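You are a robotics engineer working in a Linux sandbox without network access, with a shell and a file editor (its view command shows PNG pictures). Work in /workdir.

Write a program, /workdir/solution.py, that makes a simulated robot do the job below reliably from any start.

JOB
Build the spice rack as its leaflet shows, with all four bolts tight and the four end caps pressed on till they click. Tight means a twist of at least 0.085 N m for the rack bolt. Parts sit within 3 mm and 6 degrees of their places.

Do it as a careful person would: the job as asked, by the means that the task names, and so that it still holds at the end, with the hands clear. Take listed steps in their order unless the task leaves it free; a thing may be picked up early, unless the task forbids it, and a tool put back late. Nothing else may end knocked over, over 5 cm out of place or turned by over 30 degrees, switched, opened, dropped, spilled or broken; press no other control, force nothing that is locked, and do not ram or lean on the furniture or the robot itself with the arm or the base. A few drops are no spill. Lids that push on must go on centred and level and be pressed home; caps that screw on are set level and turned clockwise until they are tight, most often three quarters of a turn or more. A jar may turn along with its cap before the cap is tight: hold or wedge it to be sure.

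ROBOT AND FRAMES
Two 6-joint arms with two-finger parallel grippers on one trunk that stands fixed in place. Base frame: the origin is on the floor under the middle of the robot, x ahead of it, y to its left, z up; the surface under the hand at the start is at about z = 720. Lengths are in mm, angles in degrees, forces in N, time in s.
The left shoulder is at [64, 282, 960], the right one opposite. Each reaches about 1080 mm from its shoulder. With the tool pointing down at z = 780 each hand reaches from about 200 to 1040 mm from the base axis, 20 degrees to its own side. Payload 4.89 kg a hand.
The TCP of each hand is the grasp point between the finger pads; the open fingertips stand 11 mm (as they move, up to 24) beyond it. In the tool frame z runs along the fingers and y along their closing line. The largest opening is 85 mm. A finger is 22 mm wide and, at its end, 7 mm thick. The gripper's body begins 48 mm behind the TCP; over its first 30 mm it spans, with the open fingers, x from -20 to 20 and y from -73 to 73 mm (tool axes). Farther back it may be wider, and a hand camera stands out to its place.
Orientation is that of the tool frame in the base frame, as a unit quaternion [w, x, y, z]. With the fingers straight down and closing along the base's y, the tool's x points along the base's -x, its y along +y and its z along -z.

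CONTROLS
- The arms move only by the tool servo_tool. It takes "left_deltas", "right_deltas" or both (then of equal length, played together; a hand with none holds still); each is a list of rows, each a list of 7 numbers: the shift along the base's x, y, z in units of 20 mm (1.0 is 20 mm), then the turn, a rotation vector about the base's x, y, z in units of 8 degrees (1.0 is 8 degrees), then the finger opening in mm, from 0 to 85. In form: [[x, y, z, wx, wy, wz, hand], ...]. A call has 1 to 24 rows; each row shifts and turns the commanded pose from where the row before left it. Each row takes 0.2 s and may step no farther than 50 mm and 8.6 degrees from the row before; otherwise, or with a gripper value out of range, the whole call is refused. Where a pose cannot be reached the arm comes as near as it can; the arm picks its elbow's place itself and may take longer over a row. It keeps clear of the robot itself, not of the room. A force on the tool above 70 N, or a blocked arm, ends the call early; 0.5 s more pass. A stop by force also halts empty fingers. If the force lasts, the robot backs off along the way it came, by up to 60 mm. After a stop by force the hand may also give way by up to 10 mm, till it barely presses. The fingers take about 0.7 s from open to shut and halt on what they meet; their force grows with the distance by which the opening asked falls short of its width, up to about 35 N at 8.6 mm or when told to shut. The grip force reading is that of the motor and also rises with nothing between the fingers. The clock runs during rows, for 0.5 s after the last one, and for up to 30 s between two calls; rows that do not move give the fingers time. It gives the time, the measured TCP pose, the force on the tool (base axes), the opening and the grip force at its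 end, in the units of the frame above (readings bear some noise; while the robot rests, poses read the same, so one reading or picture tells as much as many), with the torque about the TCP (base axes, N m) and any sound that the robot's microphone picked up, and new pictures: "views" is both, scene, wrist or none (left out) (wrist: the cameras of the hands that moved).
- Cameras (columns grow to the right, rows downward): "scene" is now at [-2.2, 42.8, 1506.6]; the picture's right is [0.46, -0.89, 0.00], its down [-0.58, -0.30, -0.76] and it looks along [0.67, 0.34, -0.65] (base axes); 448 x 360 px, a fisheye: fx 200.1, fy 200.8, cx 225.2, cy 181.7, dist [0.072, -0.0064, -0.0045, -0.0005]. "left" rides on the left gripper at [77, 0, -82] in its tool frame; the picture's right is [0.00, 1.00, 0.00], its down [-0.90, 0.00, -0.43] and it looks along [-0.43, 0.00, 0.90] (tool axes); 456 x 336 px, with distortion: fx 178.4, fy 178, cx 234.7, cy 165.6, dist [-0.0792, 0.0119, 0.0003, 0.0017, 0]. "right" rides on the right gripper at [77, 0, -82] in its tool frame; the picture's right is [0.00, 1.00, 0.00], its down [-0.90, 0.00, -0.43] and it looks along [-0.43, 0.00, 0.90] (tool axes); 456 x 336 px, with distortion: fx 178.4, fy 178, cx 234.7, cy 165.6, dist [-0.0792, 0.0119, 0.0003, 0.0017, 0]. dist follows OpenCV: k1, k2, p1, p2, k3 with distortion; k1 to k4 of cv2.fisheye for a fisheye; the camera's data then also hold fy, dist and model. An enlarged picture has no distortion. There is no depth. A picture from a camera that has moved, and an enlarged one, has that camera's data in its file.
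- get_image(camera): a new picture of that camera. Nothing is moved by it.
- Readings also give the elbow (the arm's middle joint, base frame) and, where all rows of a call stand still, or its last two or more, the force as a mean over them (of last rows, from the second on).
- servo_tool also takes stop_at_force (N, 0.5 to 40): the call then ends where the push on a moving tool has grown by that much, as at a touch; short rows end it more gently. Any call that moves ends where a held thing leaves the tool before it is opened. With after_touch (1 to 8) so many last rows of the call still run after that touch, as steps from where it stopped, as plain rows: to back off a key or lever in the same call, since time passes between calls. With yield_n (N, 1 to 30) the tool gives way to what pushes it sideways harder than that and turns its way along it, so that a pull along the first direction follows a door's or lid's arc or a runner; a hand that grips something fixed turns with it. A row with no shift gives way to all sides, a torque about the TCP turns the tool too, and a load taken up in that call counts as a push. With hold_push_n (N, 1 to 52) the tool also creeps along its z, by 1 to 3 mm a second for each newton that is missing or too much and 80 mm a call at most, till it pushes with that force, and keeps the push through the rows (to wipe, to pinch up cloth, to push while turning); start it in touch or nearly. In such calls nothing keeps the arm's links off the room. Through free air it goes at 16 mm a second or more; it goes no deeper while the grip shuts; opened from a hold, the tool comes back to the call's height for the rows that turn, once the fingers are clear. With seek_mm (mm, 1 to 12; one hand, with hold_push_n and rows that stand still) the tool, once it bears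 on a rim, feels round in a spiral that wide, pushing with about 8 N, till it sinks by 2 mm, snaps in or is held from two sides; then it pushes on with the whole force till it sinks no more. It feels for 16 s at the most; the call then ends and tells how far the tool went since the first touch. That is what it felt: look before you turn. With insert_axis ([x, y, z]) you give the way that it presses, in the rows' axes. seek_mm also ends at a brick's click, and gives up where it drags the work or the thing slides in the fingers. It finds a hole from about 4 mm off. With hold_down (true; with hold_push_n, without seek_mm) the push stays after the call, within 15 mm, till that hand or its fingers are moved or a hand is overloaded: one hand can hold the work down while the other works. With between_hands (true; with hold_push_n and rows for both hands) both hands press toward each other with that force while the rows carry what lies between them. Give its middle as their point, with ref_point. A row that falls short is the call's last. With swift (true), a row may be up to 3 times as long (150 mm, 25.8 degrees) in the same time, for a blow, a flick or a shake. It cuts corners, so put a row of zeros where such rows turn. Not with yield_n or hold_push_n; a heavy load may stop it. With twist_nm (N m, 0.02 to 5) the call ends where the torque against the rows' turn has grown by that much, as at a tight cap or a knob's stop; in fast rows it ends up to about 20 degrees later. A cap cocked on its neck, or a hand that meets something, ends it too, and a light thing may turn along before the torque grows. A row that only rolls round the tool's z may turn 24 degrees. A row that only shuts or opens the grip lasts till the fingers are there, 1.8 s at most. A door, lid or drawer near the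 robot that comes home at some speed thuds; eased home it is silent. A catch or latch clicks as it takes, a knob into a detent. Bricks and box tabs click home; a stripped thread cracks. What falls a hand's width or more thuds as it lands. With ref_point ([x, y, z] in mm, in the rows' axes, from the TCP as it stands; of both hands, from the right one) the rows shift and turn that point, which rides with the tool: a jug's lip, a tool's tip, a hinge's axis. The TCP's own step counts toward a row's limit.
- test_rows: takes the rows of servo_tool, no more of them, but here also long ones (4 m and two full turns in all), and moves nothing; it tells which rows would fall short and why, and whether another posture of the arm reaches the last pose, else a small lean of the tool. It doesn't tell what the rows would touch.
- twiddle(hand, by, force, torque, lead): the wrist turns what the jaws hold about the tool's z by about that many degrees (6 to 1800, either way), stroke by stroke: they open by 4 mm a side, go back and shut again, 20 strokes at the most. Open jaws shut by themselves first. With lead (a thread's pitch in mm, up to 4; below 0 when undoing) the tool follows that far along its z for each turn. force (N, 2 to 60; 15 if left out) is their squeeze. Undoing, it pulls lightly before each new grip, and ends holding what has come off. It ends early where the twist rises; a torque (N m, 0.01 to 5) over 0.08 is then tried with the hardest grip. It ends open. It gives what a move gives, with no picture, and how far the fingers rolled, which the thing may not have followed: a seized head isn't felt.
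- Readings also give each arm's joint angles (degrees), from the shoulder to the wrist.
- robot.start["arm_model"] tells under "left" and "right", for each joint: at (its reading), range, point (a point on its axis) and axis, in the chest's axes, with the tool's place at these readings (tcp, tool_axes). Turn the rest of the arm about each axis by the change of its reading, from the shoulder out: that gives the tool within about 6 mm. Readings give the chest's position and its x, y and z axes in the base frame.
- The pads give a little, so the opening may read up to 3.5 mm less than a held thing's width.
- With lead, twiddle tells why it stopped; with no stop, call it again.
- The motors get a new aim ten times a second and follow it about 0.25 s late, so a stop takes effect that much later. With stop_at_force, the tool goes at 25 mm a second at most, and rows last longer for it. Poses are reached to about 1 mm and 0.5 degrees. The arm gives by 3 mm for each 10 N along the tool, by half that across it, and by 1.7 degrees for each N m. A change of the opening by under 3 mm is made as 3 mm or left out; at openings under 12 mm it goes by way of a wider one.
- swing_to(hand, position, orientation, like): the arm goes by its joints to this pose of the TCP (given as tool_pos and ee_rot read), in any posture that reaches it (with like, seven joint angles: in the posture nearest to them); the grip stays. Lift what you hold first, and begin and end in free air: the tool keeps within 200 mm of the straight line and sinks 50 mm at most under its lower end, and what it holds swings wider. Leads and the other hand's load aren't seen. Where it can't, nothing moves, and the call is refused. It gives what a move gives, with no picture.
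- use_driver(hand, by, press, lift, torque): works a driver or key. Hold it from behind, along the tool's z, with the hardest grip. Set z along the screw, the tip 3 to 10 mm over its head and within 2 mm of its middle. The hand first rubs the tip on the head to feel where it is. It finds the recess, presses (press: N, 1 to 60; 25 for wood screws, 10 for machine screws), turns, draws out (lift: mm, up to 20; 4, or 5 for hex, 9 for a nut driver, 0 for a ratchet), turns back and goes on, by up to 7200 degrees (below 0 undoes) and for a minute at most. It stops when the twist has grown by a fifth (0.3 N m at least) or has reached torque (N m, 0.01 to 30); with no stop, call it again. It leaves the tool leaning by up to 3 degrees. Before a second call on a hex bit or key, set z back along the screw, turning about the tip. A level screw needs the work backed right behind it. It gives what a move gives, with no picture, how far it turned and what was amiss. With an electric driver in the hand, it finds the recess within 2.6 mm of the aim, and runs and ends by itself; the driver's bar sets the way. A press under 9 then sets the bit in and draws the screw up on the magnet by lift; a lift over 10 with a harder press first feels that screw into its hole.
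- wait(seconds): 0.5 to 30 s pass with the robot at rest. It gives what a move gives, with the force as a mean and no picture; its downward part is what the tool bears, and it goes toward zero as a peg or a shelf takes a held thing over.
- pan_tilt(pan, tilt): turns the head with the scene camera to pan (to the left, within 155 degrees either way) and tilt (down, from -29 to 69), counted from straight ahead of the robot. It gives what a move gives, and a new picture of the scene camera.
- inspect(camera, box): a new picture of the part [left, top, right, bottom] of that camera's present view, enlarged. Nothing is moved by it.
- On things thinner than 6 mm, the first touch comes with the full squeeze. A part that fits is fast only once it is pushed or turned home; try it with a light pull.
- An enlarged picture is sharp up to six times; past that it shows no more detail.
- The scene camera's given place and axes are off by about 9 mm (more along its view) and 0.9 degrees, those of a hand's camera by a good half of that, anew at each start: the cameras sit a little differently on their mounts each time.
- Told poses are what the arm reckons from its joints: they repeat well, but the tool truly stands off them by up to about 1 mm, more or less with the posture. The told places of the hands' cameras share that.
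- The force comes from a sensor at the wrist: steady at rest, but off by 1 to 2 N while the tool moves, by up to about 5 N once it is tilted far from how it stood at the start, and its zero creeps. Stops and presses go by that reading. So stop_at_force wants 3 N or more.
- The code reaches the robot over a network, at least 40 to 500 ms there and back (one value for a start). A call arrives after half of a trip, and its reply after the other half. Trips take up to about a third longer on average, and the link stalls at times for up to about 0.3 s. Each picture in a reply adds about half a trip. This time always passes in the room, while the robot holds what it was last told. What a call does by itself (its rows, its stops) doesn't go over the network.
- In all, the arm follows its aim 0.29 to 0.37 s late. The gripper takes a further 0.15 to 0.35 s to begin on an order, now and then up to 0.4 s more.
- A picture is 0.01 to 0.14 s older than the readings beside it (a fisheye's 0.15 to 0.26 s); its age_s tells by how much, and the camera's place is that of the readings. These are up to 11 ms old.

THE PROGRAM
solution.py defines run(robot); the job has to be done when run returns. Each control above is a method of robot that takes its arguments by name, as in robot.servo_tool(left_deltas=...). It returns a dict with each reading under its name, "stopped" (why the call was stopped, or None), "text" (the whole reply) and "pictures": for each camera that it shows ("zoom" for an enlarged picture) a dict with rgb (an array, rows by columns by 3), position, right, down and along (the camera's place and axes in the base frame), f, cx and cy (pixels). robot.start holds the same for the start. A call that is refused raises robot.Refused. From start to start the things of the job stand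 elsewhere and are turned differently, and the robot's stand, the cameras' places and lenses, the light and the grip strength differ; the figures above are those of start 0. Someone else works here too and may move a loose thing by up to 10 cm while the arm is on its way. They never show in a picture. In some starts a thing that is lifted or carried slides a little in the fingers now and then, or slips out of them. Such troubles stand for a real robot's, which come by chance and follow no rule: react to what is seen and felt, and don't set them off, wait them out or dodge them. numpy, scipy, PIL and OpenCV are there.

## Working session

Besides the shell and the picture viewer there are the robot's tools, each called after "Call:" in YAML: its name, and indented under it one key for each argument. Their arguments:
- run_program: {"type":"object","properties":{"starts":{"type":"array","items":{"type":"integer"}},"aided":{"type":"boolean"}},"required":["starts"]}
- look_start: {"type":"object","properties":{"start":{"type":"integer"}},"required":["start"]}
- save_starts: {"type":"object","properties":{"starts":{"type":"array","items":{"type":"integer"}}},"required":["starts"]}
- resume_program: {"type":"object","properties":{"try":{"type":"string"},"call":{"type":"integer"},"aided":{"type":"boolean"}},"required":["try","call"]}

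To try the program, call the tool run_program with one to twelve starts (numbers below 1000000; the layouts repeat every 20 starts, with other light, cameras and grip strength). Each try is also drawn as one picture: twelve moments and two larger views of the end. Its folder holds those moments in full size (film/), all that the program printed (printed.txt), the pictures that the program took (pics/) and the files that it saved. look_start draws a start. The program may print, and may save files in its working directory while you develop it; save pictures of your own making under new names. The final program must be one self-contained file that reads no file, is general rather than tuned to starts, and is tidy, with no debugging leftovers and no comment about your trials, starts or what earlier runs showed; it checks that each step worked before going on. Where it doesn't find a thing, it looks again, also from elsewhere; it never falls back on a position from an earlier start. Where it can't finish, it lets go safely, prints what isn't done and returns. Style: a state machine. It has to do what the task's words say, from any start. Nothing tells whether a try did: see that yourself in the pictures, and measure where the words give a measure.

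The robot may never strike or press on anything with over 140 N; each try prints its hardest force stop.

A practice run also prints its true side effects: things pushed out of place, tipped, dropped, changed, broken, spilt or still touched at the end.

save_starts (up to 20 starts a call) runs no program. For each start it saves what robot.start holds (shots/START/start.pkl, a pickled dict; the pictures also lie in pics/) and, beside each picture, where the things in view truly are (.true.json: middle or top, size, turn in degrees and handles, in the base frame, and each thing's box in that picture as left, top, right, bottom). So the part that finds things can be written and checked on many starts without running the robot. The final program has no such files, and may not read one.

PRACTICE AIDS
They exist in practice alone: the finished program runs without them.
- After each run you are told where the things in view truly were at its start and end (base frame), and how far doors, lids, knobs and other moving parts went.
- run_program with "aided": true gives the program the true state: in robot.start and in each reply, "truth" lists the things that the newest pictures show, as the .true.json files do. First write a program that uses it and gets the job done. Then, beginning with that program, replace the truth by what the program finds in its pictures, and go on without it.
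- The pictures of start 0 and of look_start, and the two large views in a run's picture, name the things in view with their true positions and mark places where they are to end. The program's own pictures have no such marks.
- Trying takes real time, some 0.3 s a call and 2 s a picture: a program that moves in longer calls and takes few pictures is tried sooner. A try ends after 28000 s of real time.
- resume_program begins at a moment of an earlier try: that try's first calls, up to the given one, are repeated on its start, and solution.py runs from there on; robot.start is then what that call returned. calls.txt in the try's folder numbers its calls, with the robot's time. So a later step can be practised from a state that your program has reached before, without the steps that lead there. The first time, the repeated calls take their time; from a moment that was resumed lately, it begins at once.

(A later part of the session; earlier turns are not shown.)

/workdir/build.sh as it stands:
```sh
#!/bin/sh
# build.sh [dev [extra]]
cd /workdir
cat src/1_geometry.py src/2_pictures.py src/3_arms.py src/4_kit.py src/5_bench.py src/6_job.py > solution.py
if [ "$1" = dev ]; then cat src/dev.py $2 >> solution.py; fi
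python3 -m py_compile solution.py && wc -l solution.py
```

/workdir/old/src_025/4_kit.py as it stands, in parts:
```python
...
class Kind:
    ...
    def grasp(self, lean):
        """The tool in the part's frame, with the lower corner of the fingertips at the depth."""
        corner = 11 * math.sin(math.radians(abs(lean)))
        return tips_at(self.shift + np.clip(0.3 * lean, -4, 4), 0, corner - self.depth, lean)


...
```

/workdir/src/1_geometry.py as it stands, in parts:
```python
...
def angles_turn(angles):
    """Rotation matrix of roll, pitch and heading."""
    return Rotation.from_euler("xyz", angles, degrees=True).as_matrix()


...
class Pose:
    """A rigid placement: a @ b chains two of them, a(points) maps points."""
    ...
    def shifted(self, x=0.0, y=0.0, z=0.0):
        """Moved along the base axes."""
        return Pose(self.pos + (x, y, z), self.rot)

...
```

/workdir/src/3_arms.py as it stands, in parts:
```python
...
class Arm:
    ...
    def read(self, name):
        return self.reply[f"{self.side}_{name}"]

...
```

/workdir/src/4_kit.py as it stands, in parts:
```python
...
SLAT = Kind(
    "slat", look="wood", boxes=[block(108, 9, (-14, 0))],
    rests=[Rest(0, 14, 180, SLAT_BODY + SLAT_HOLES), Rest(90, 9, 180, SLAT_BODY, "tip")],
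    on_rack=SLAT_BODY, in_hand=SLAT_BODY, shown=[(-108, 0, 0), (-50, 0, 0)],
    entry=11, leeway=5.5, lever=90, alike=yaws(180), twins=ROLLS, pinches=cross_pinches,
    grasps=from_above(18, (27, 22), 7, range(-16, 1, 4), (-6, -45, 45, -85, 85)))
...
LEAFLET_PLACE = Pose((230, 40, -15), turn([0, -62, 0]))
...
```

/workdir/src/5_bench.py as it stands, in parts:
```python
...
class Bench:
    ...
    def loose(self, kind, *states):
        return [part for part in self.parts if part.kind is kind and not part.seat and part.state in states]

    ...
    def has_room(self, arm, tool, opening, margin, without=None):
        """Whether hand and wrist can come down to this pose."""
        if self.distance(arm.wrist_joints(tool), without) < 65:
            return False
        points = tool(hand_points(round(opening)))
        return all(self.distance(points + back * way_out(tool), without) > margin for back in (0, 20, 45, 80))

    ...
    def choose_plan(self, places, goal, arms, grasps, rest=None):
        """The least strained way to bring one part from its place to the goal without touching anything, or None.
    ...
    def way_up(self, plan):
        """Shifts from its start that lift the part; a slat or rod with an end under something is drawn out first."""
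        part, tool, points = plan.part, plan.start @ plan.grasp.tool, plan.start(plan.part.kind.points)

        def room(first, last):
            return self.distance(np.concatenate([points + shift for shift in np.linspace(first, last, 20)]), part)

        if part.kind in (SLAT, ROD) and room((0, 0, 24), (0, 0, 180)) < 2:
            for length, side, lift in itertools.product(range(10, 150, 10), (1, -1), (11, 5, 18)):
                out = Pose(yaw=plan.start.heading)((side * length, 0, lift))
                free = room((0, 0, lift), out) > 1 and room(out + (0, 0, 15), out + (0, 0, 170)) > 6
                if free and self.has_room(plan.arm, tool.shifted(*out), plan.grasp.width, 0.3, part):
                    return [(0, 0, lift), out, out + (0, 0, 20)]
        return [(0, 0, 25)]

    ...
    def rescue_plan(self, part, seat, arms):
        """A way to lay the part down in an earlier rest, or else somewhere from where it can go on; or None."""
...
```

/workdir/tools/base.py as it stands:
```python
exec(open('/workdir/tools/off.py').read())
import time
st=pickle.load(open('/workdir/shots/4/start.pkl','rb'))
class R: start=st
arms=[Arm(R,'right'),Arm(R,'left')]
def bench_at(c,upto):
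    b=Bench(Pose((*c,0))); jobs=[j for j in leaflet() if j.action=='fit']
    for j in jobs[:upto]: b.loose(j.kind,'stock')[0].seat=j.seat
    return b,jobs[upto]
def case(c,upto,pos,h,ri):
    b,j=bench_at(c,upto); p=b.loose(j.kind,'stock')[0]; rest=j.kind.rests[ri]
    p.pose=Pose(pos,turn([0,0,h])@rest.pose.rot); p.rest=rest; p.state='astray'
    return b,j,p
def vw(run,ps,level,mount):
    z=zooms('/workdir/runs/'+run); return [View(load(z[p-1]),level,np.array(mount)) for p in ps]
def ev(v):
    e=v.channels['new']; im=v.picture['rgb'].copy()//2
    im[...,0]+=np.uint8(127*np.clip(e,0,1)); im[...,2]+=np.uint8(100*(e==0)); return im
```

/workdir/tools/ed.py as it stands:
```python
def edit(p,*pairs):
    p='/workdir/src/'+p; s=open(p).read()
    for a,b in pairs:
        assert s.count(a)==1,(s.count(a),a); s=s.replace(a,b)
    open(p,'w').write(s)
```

```bash
cd /workdir && python3 - <<'E'
exec(open('/workdir/tools/ed.py').read())
s=open('/workdir/src/5_bench.py').read()
old=s[s.index('            for length, side, lift in'):s.index('        return [(0, 0, 25)]')]
edit('5_bench.py',(old,'''            for length, side in itertools.product(range(10, 150, 10), (1, -1)):
                out = Pose(yaw=plan.start.heading)((side * length, 0, 0))
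                hand_free = self.has_room(plan.arm, tool.shifted(*out), plan.grasp.width, 0.3, part)
                if hand_free and room(out + (0, 0, 30), out + (0, 0, 180)) > 6:
                    lift = max(((0, 0, z) for z in (5, 8, 11, 18)), key=lambda up: room(up, out + up))
                    return [lift, out + lift, out + (0, 0, 35)]
'''))
E
python3 - <<'E'
exec(open('/workdir/tools/base.py').read())
c=(710,80)
b,j=bench_at(c,11); p=b.loose(SLAT,'stock')[0]; b.leaflet=b.board@LEAFLET_PLACE
for pos,ang,ri in (((710.3,297.9,52.3),(0,22,90),0),((730.3,297.9,52.3),(0,22,90),0),((710.3,285,58),(0,25,90),0),((683.2,318.5,40.3),(129,-19,-94),1),((713.3,290.4,85.6),(0,45,91),0),((600,80,36),(0,-10,0),0),((650,375,20),(0,0,90),0)):
    p.pose=Pose(pos,angles_turn(ang)); p.rest=SLAT.rests[ri]; p.state='astray'
    plan=b.choose_plan({p:p.pose},b.rack@j.seat,arms,SLAT.grasps) or b.rescue_plan(p,b.rack@j.seat,arms); t=time.time()
    print(plan and b.way_up(plan),'%.2f'%(time.time()-t))
E
./build.sh dev /tmp/t.py && python3 -c "import solution"
```

```text
[(0, 0, 11), array([ 0., 50., 11.]), array([ 0., 50., 35.])] 0.25
[(0, 0, 18), array([ 0., 50., 18.]), array([ 0., 50., 35.])] 0.25
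[(0, 0, 8), array([ 0., 60.,  8.]), array([ 0., 60., 35.])] 0.25
[(0, 0, 11), array([ 2.09, 29.93, 11.  ]), array([ 2.09, 29.93, 35.  ])] 0.14
[(0, 0, 25)] 0.01
[(0, 0, 18), array([-50.,   0.,  18.]), array([-50.,   0.,  35.])] 0.18
[(0, 0, 25)] 0.01
2185 solution.py
```

Call:
run_program:
  starts: [0,6,8,9]
  aided: true

```text
start 0: the program ran to its end; ended at 644 s after 283 calls; force stops 0; side effects: none; picture: runs/047_start0/film.png
truly, at the start (base frame, mm): bamboo slat middle [545.0, 375.0, 748.0], turned -90.0 degrees; bamboo slat middle [581.0, 375.0, 748.0], turned -90.0 degrees; bamboo slat middle [617.0, 375.0, 748.0], turned -90.0 degrees; bamboo slat middle [653.0, 375.0, 748.0], turned -90.0 degrees; bamboo slat middle [689.0, 375.0, 748.0], turned -90.0 degrees; side frame middle [782.0, 430.0, 815.0], turned -90.0 degrees; guard rod middle [690.0, -120.0, 754.0], turned 0.0 degrees; side frame middle [782.0, 340.0, 815.0], turned -90.0 degrees; guard rod middle [690.0, -160.0, 754.0], turned 0.0 degrees; upper shelf middle [570.0, 80.0, 755.0], turned -90.0 degrees; end cap middle [555.0, -222.0, 748.0], turned -90.0 degrees; end cap middle [603.0, -222.0, 748.0], turned -90.0 degrees; end cap middle [651.0, -222.0, 748.0], turned -90.0 degrees; end cap middle [699.0, -222.0, 748.0], turned -90.0 degrees; red hex key middle [780.0, -255.0, 787.0], turned 0.0 degrees; spice rack base middle [710.0, 80.0, 750.0], turned -90.0 degrees
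truly, at the end (base frame, mm): bamboo slat middle [743.0, 80.0, 755.0], turned -90.0 degrees; bamboo slat middle [710.0, 80.0, 755.0], turned -90.0 degrees; bamboo slat middle [676.0, 80.0, 755.0], turned -90.0 degrees; bamboo slat middle [726.0, 80.0, 880.0], turned -90.0 degrees; bamboo slat middle [691.0, 80.0, 880.0], turned 90.0 degrees; side frame middle [710.0, 215.0, 823.0], turned -90.0 degrees; guard rod middle [690.0, -120.0, 754.0], turned 0.0 degrees; side frame middle [710.0, -55.0, 823.0], turned -90.0 degrees; guard rod middle [690.0, -160.0, 754.0], turned 0.0 degrees; upper shelf middle [709.0, 80.0, 871.0], turned -90.0 degrees; end cap middle [555.0, -222.0, 748.0], turned -90.0 degrees; end cap middle [603.0, -222.0, 748.0], turned -90.0 degrees; end cap middle [651.0, -222.0, 748.0], turned -90.0 degrees; end cap middle [699.0, -222.0, 748.0], turned -90.0 degrees
trouble with the slat: dropped on purpose
the spice rack is built

start 6: the program ran to its end; ended at 710 s after 341 calls; force stops 0; side effects: none; picture: runs/047_start6/film.png
truly, at the start (base frame, mm): bamboo slat middle [445.0, 425.0, 748.0], turned -90.0 degrees; bamboo slat middle [481.0, 425.0, 748.0], turned -90.0 degrees; bamboo slat middle [517.0, 425.0, 748.0], turned -90.0 degrees; bamboo slat middle [553.0, 425.0, 748.0], turned -90.0 degrees; bamboo slat middle [589.0, 425.0, 748.0], turned -90.0 degrees; side frame middle [682.0, 480.0, 815.0], turned -90.0 degrees; guard rod middle [590.0, -70.0, 754.0], turned 0.0 degrees; side frame middle [682.0, 390.0, 815.0], turned -90.0 degrees; guard rod middle [590.0, -110.0, 754.0], turned 0.0 degrees; upper shelf middle [470.0, 130.0, 755.0], turned -90.0 degrees; rack bolt middle [450.0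, -235.0, 749.0], turned -90.0 degrees; end cap middle [455.0, -172.0, 748.0], turned -90.0 degrees; end cap middle [503.0, -172.0, 748.0], turned -90.0 degrees; end cap middle [551.0, -172.0, 748.0], turned -90.0 degrees; end cap middle [599.0, -172.0, 748.0], turned -90.0 degrees; red hex key middle [680.0, -205.0, 787.0], turned 0.0 degrees
truly, at the end (base frame, mm): bamboo slat middle [644.0, 130.0, 755.0], turned -90.0 degrees; bamboo slat middle [610.0, 130.0, 755.0], turned -90.0 degrees; bamboo slat middle [576.0, 130.0, 755.0], turned -90.0 degrees; bamboo slat middle [626.0, 130.0, 880.0], turned -90.0 degrees; bamboo slat middle [592.0, 131.0, 880.0], turned 90.0 degrees; side frame middle [610.0, 265.0, 823.0], turned -90.0 degrees; guard rod middle [590.0, -70.0, 754.0], turned 0.0 degrees; side frame middle [610.0, -5.0, 823.0], turned -90.0 degrees; guard rod middle [590.0, -110.0, 754.0], turned 0.0 degrees; upper shelf middle [609.0, 130.0, 871.0], turned -90.0 degrees; end cap middle [455.0, -172.0, 748.0], turned -90.0 degrees; end cap middle [503.0, -172.0, 748.0], turned -90.0 degrees; end cap middle [551.0, -172.0, 748.0], turned -90.0 degrees; end cap middle [599.0, -172.0, 748.0], turned -90.0 degrees
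trouble with the slat: the part left the fingers
trouble with the side frame: the part left the fingers
trouble with the slat: dropped on purpose
the spice rack is built

start 8: the program ran to its end; ended at 701 s after 333 calls; force stops 0; side effects: none; picture: runs/047_start8/film.png
truly, at the start (base frame, mm): bamboo slat middle [495.0, 375.0, 748.0], turned -90.0 degrees; bamboo slat middle [531.0, 375.0, 748.0], turned -90.0 degrees; bamboo slat middle [567.0, 375.0, 748.0], turned -90.0 degrees; bamboo slat middle [603.0, 375.0, 748.0], turned -90.0 degrees; bamboo slat middle [639.0, 375.0, 748.0], turned -90.0 degrees; side frame middle [732.0, 430.0, 815.0], turned -90.0 degrees; guard rod middle [640.0, -120.0, 754.0], turned 0.0 degrees; side frame middle [732.0, 340.0, 815.0], turned -90.0 degrees; guard rod middle [640.0, -160.0, 754.0], turned 0.0 degrees; upper shelf middle [520.0, 80.0, 755.0], turned -90.0 degrees; end cap middle [505.0, -222.0, 748.0], turned -90.0 degrees; end cap middle [553.0, -222.0, 748.0], turned -90.0 degrees; end cap middle [601.0, -222.0, 748.0], turned -90.0 degrees; rack bolt middle [605.0, -285.0, 749.0], turned -90.0 degrees; end cap middle [649.0, -222.0, 748.0], turned -90.0 degrees; spice rack base middle [660.0, 80.0, 750.0], turned -90.0 degrees
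truly, at the end (base frame, mm): bamboo slat middle [694.0, 80.0, 755.0], turned -90.0 degrees; bamboo slat middle [660.0, 80.0, 755.0], turned -90.0 degrees; bamboo slat middle [626.0, 80.0, 755.0], turned -90.0 degrees; bamboo slat middle [678.0, 80.0, 880.0], turned -90.0 degrees; bamboo slat middle [644.0, 80.0, 880.0], turned 90.0 degrees; side frame middle [660.0, 215.0, 823.0], turned -90.0 degrees; guard rod middle [640.0, -120.0, 754.0], turned 0.0 degrees; side frame middle [660.0, -55.0, 823.0], turned -90.0 degrees; guard rod middle [640.0, -160.0, 754.0], turned 0.0 degrees; upper shelf middle [661.0, 80.0, 871.0], turned -90.0 degrees; end cap middle [505.0, -222.0, 748.0], turned -90.0 degrees; end cap middle [553.0, -222.0, 748.0], turned -90.0 degrees; end cap middle [601.0, -222.0, 748.0], turned -90.0 degrees; rack bolt middle [605.0, -285.0, 749.0], turned -90.0 degrees; end cap middle [649.0, -222.0, 748.0], turned -90.0 degrees
trouble with the slat: the part left the fingers
trouble with the upper shelf: the part left the fingers
trouble with the slat: dropped on purpose
the spice rack is built

start 9: the program ran to its end; ended at 558 s after 284 calls; force stops 0; side effects: none; picture: runs/047_start9/film.png
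truly, at the start (base frame, mm): bamboo slat middle [645.0, 225.0, 748.0], turned -90.0 degrees; bamboo slat middle [681.0, 225.0, 748.0], turned -90.0 degrees; bamboo slat middle [717.0, 225.0, 748.0], turned -90.0 degrees; bamboo slat middle [753.0, 225.0, 748.0], turned -90.0 degrees; bamboo slat middle [789.0, 225.0, 748.0], turned -90.0 degrees; side frame middle [882.0, 280.0, 815.0], turned -90.0 degrees; guard rod middle [790.0, -270.0, 754.0], turned 0.0 degrees; side frame middle [882.0, 190.0, 815.0], turned -90.0 degrees; guard rod middle [790.0, -310.0, 754.0], turned 0.0 degrees; upper shelf middle [670.0, -70.0, 755.0], turned -90.0 degrees; rack bolt middle [650.0, -435.0, 749.0], turned -90.0 degrees; end cap middle [655.0, -372.0, 748.0], turned -90.0 degrees; rack bolt middle [685.0, -435.0, 749.0], turned -90.0 degrees; end cap middle [703.0, -372.0, 748.0], turned -90.0 degrees; rack bolt middle [720.0, -435.0, 749.0], turned -90.0 degrees; end cap middle [751.0, -372.0, 748.0], turned -90.0 degrees
truly, at the end (base frame, mm): bamboo slat middle [844.0, -70.0, 755.0], turned -90.0 degrees; bamboo slat middle [810.0, -69.0, 755.0], turned 90.0 degrees; bamboo slat middle [776.0, -70.0, 755.0], turned -90.0 degrees; bamboo slat middle [826.0, -69.0, 880.0], turned -90.0 degrees; bamboo slat middle [792.0, -70.0, 880.0], turned 90.0 degrees; side frame middle [810.0, -205.0, 823.0], turned -90.0 degrees; guard rod middle [790.0, -270.0, 754.0], turned 0.0 degrees; side frame middle [810.0, 66.0, 823.0], turned -90.0 degrees; guard rod middle [790.0, -310.0, 754.0], turned 0.0 degrees; upper shelf middle [809.0, -69.0, 872.0], turned -90.0 degrees; end cap middle [655.0, -372.0, 748.0], turned -90.0 degrees; end cap middle [703.0, -372.0, 748.0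], turned -90.0 degrees; end cap middle [799.0, -372.0, 748.0], turned -90.0 degrees
trouble with the slat: dropped on purpose
the spice rack is built
```

```bash
cd /workdir && ./build.sh && awk 'length>120' solution.py | wc -l && python3 -c "import solution; print('ok')" && wc -l solution.py && diff old/solution_044.py solution.py
```

```text
2005 solution.py
0
ok
2005 solution.py
793a794
>     pinches: object = None                       # a function that gives rough grasps for moving it aside
840c841
< def pinches(kind, pose):
---
> def round_pinches(kind, pose):
856a858,866
> def cross_pinches(kind, pose):
>     """Rough grasps with a level closing line across a long part that lies at this pose, whatever its roll."""
>     level = pose.inverse() @ pose.rolled(kind.centre, 0)
>     _, y, z = level.inverse()(corners_of(kind.rests[1].outline)).T
>     width = np.ptp(y)
>     found = from_above(width, (width + 9, width + 4), -z.min() - 2.5, (-16, -8, 0), (0, -25, 25, -75, 75))
>     return [replace(grasp, tool=level @ turned @ grasp.tool, rough=True) for grasp in found for turned in yaws(180)]
> 
> 
874c884
<     entry=11, leeway=5.5, lever=90, alike=yaws(180), twins=ROLLS,
---
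>     entry=11, leeway=5.5, lever=90, alike=yaws(180), twins=ROLLS, pinches=cross_pinches,
918c928
<     entry=5.5, leeway=1.2, lever=0, alike=yaws(15), twins=attitudes(1), drop=6.5,
---
>     entry=5.5, leeway=1.2, lever=0, alike=yaws(15), twins=attitudes(1), pinches=round_pinches, drop=6.5,
940c950
<     entry=6, leeway=3, lever=10, alike=yaws(90), twins=attitudes(90), drop=2.5,
---
>     entry=6, leeway=3, lever=10, alike=yaws(90), twins=attitudes(90), pinches=round_pinches, drop=2.5,
1058,1059c1068,1069
<         """The part over the point on which it lies; a small one at its present slant."""
<         if not self.kind.small:
---
>         """The part over the point on which it lies; one that can be pinched keeps its present slant."""
>         if not self.kind.pinches:
1061c1071
<         pose = Pose(rot=angles_turn(self.pose.angles * (1, 1, 0)))
---
>         pose = Pose(rot=angles_turn(self.pose.angles * (1, self.kind.small, 0)))
1232c1242
<         if part.kind in (SLAT, ROD):
---
>         if part.kind is ROD or (part.kind is SLAT and abs(wrap(pose.angles[0] - rest.roll)) < 15):
1300a1311,1326
>     def way_up(self, plan):
>         """Shifts from its start that lift the part; a slat or rod with an end under something is drawn out first."""
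>         part, tool, points = plan.part, plan.start @ plan.grasp.tool, plan.start(plan.part.kind.points)
> 
>         def room(first, last):
>             return self.distance(np.concatenate([points + shift for shift in np.linspace(first, last, 20)]), part)
> 
>         if part.kind in (SLAT, ROD) and room((0, 0, 24), (0, 0, 180)) < 2:
>             for length, side in itertools.product(range(10, 150, 10), (1, -1)):
>                 out = Pose(yaw=plan.start.heading)((side * length, 0, 0))
>                 hand_free = self.has_room(plan.arm, tool.shifted(*out), plan.grasp.width, 0.3, part)
>                 if hand_free and room(out + (0, 0, 30), out + (0, 0, 180)) > 6:
>                     lift = max(((0, 0, z) for z in (5, 8, 11, 18)), key=lambda up: room(up, out + up))
>                     return [lift, out + lift, out + (0, 0, 35)]
>         return [(0, 0, 25)]
> 
1348,1349c1374,1375
<         usable = self.usable(part, arms, pinches(kind, part.pose)) if kind.small else []
<         rest = part.rest if part.rest.use == "bare" else rests[1]
---
>         usable = self.usable(part, arms, kind.pinches(kind, part.pose)) if kind.pinches else []
>         rest = next(rest for rest in (part.rest, *rests) if rest.use == "bare")
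1729c1755,1757
<         arm.move(arm.aim.shifted(z=25), step=8)
---
>         shifts = self.bench.way_up(plan)
>         arm.move(*(arm.aim.shifted(*shift) for shift in shifts), step=8)
>         plan.start = plan.start.shifted(*shifts[-1][:2])
1740c1768
<         """Measure how the part sits along the fingers. A short one that seems nearer the camera has slid down."""
---
>         """Measure how the part sits along the fingers, or how far it has slid down if the picture points to that."""
1746,1748c1774,1777
<         if not kind.long and shift < -0.8:
<             fit = fit_outline(views, kind.in_hand, guess, (0, 0, 6, 0, 0, 0))
<         if fit.share > 0.4 and (not kind.long or abs(shift) > 2 or kind is ROD):
---
>         if (not kind.long and shift < -0.8) or (kind in (FRAME, SHELF) and fit.share <= 0.4):
>             drop = 0 if kind.small else 5.5
>             fit = fit_outline(views, kind.in_hand, guess.shifted(z=-drop), (0, 0, 6 + drop, 0, 0, 0))
>         if fit.share > 0.4 and (not kind.long or np.linalg.norm(fit.pose.pos - guess.pos) > 2 or kind is ROD):
1809c1838
<         """See that the part lies in its seat; if it was let go above it, feel that it has sunk in."""
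---
>         """See that the part lies in its seat; feel that the shelf, or a part let go above its seat, has sunk in."""
1817c1846
<         if not -2 < self.gap < 1.5:
---
>         if kind is SHELF or not -2 < self.gap < 1.5:
```

```bash
cd /workdir && cp -r src old/src_048 && cp solution.py old/solution_048.py && grep -n -i -E "debug|log\(|open\(|pickle|truth|trial|start [0-9]" solution.py | head
```

```text
405:        trials = np.stack(np.meshgrid(*(np.arange(-n, n + 1) for n in counts)), -1).reshape(-1, len(free)) * step * unit
413:                steps.append(solid.contrast(view, pixels + np.tensordot(trials, slopes, 1), normals, width))
422:        best = np.argmax(scores - 0.03 * (((values[free] + trials) / reach) ** 2).sum(1))
423:        values[free] += trials[best]
```

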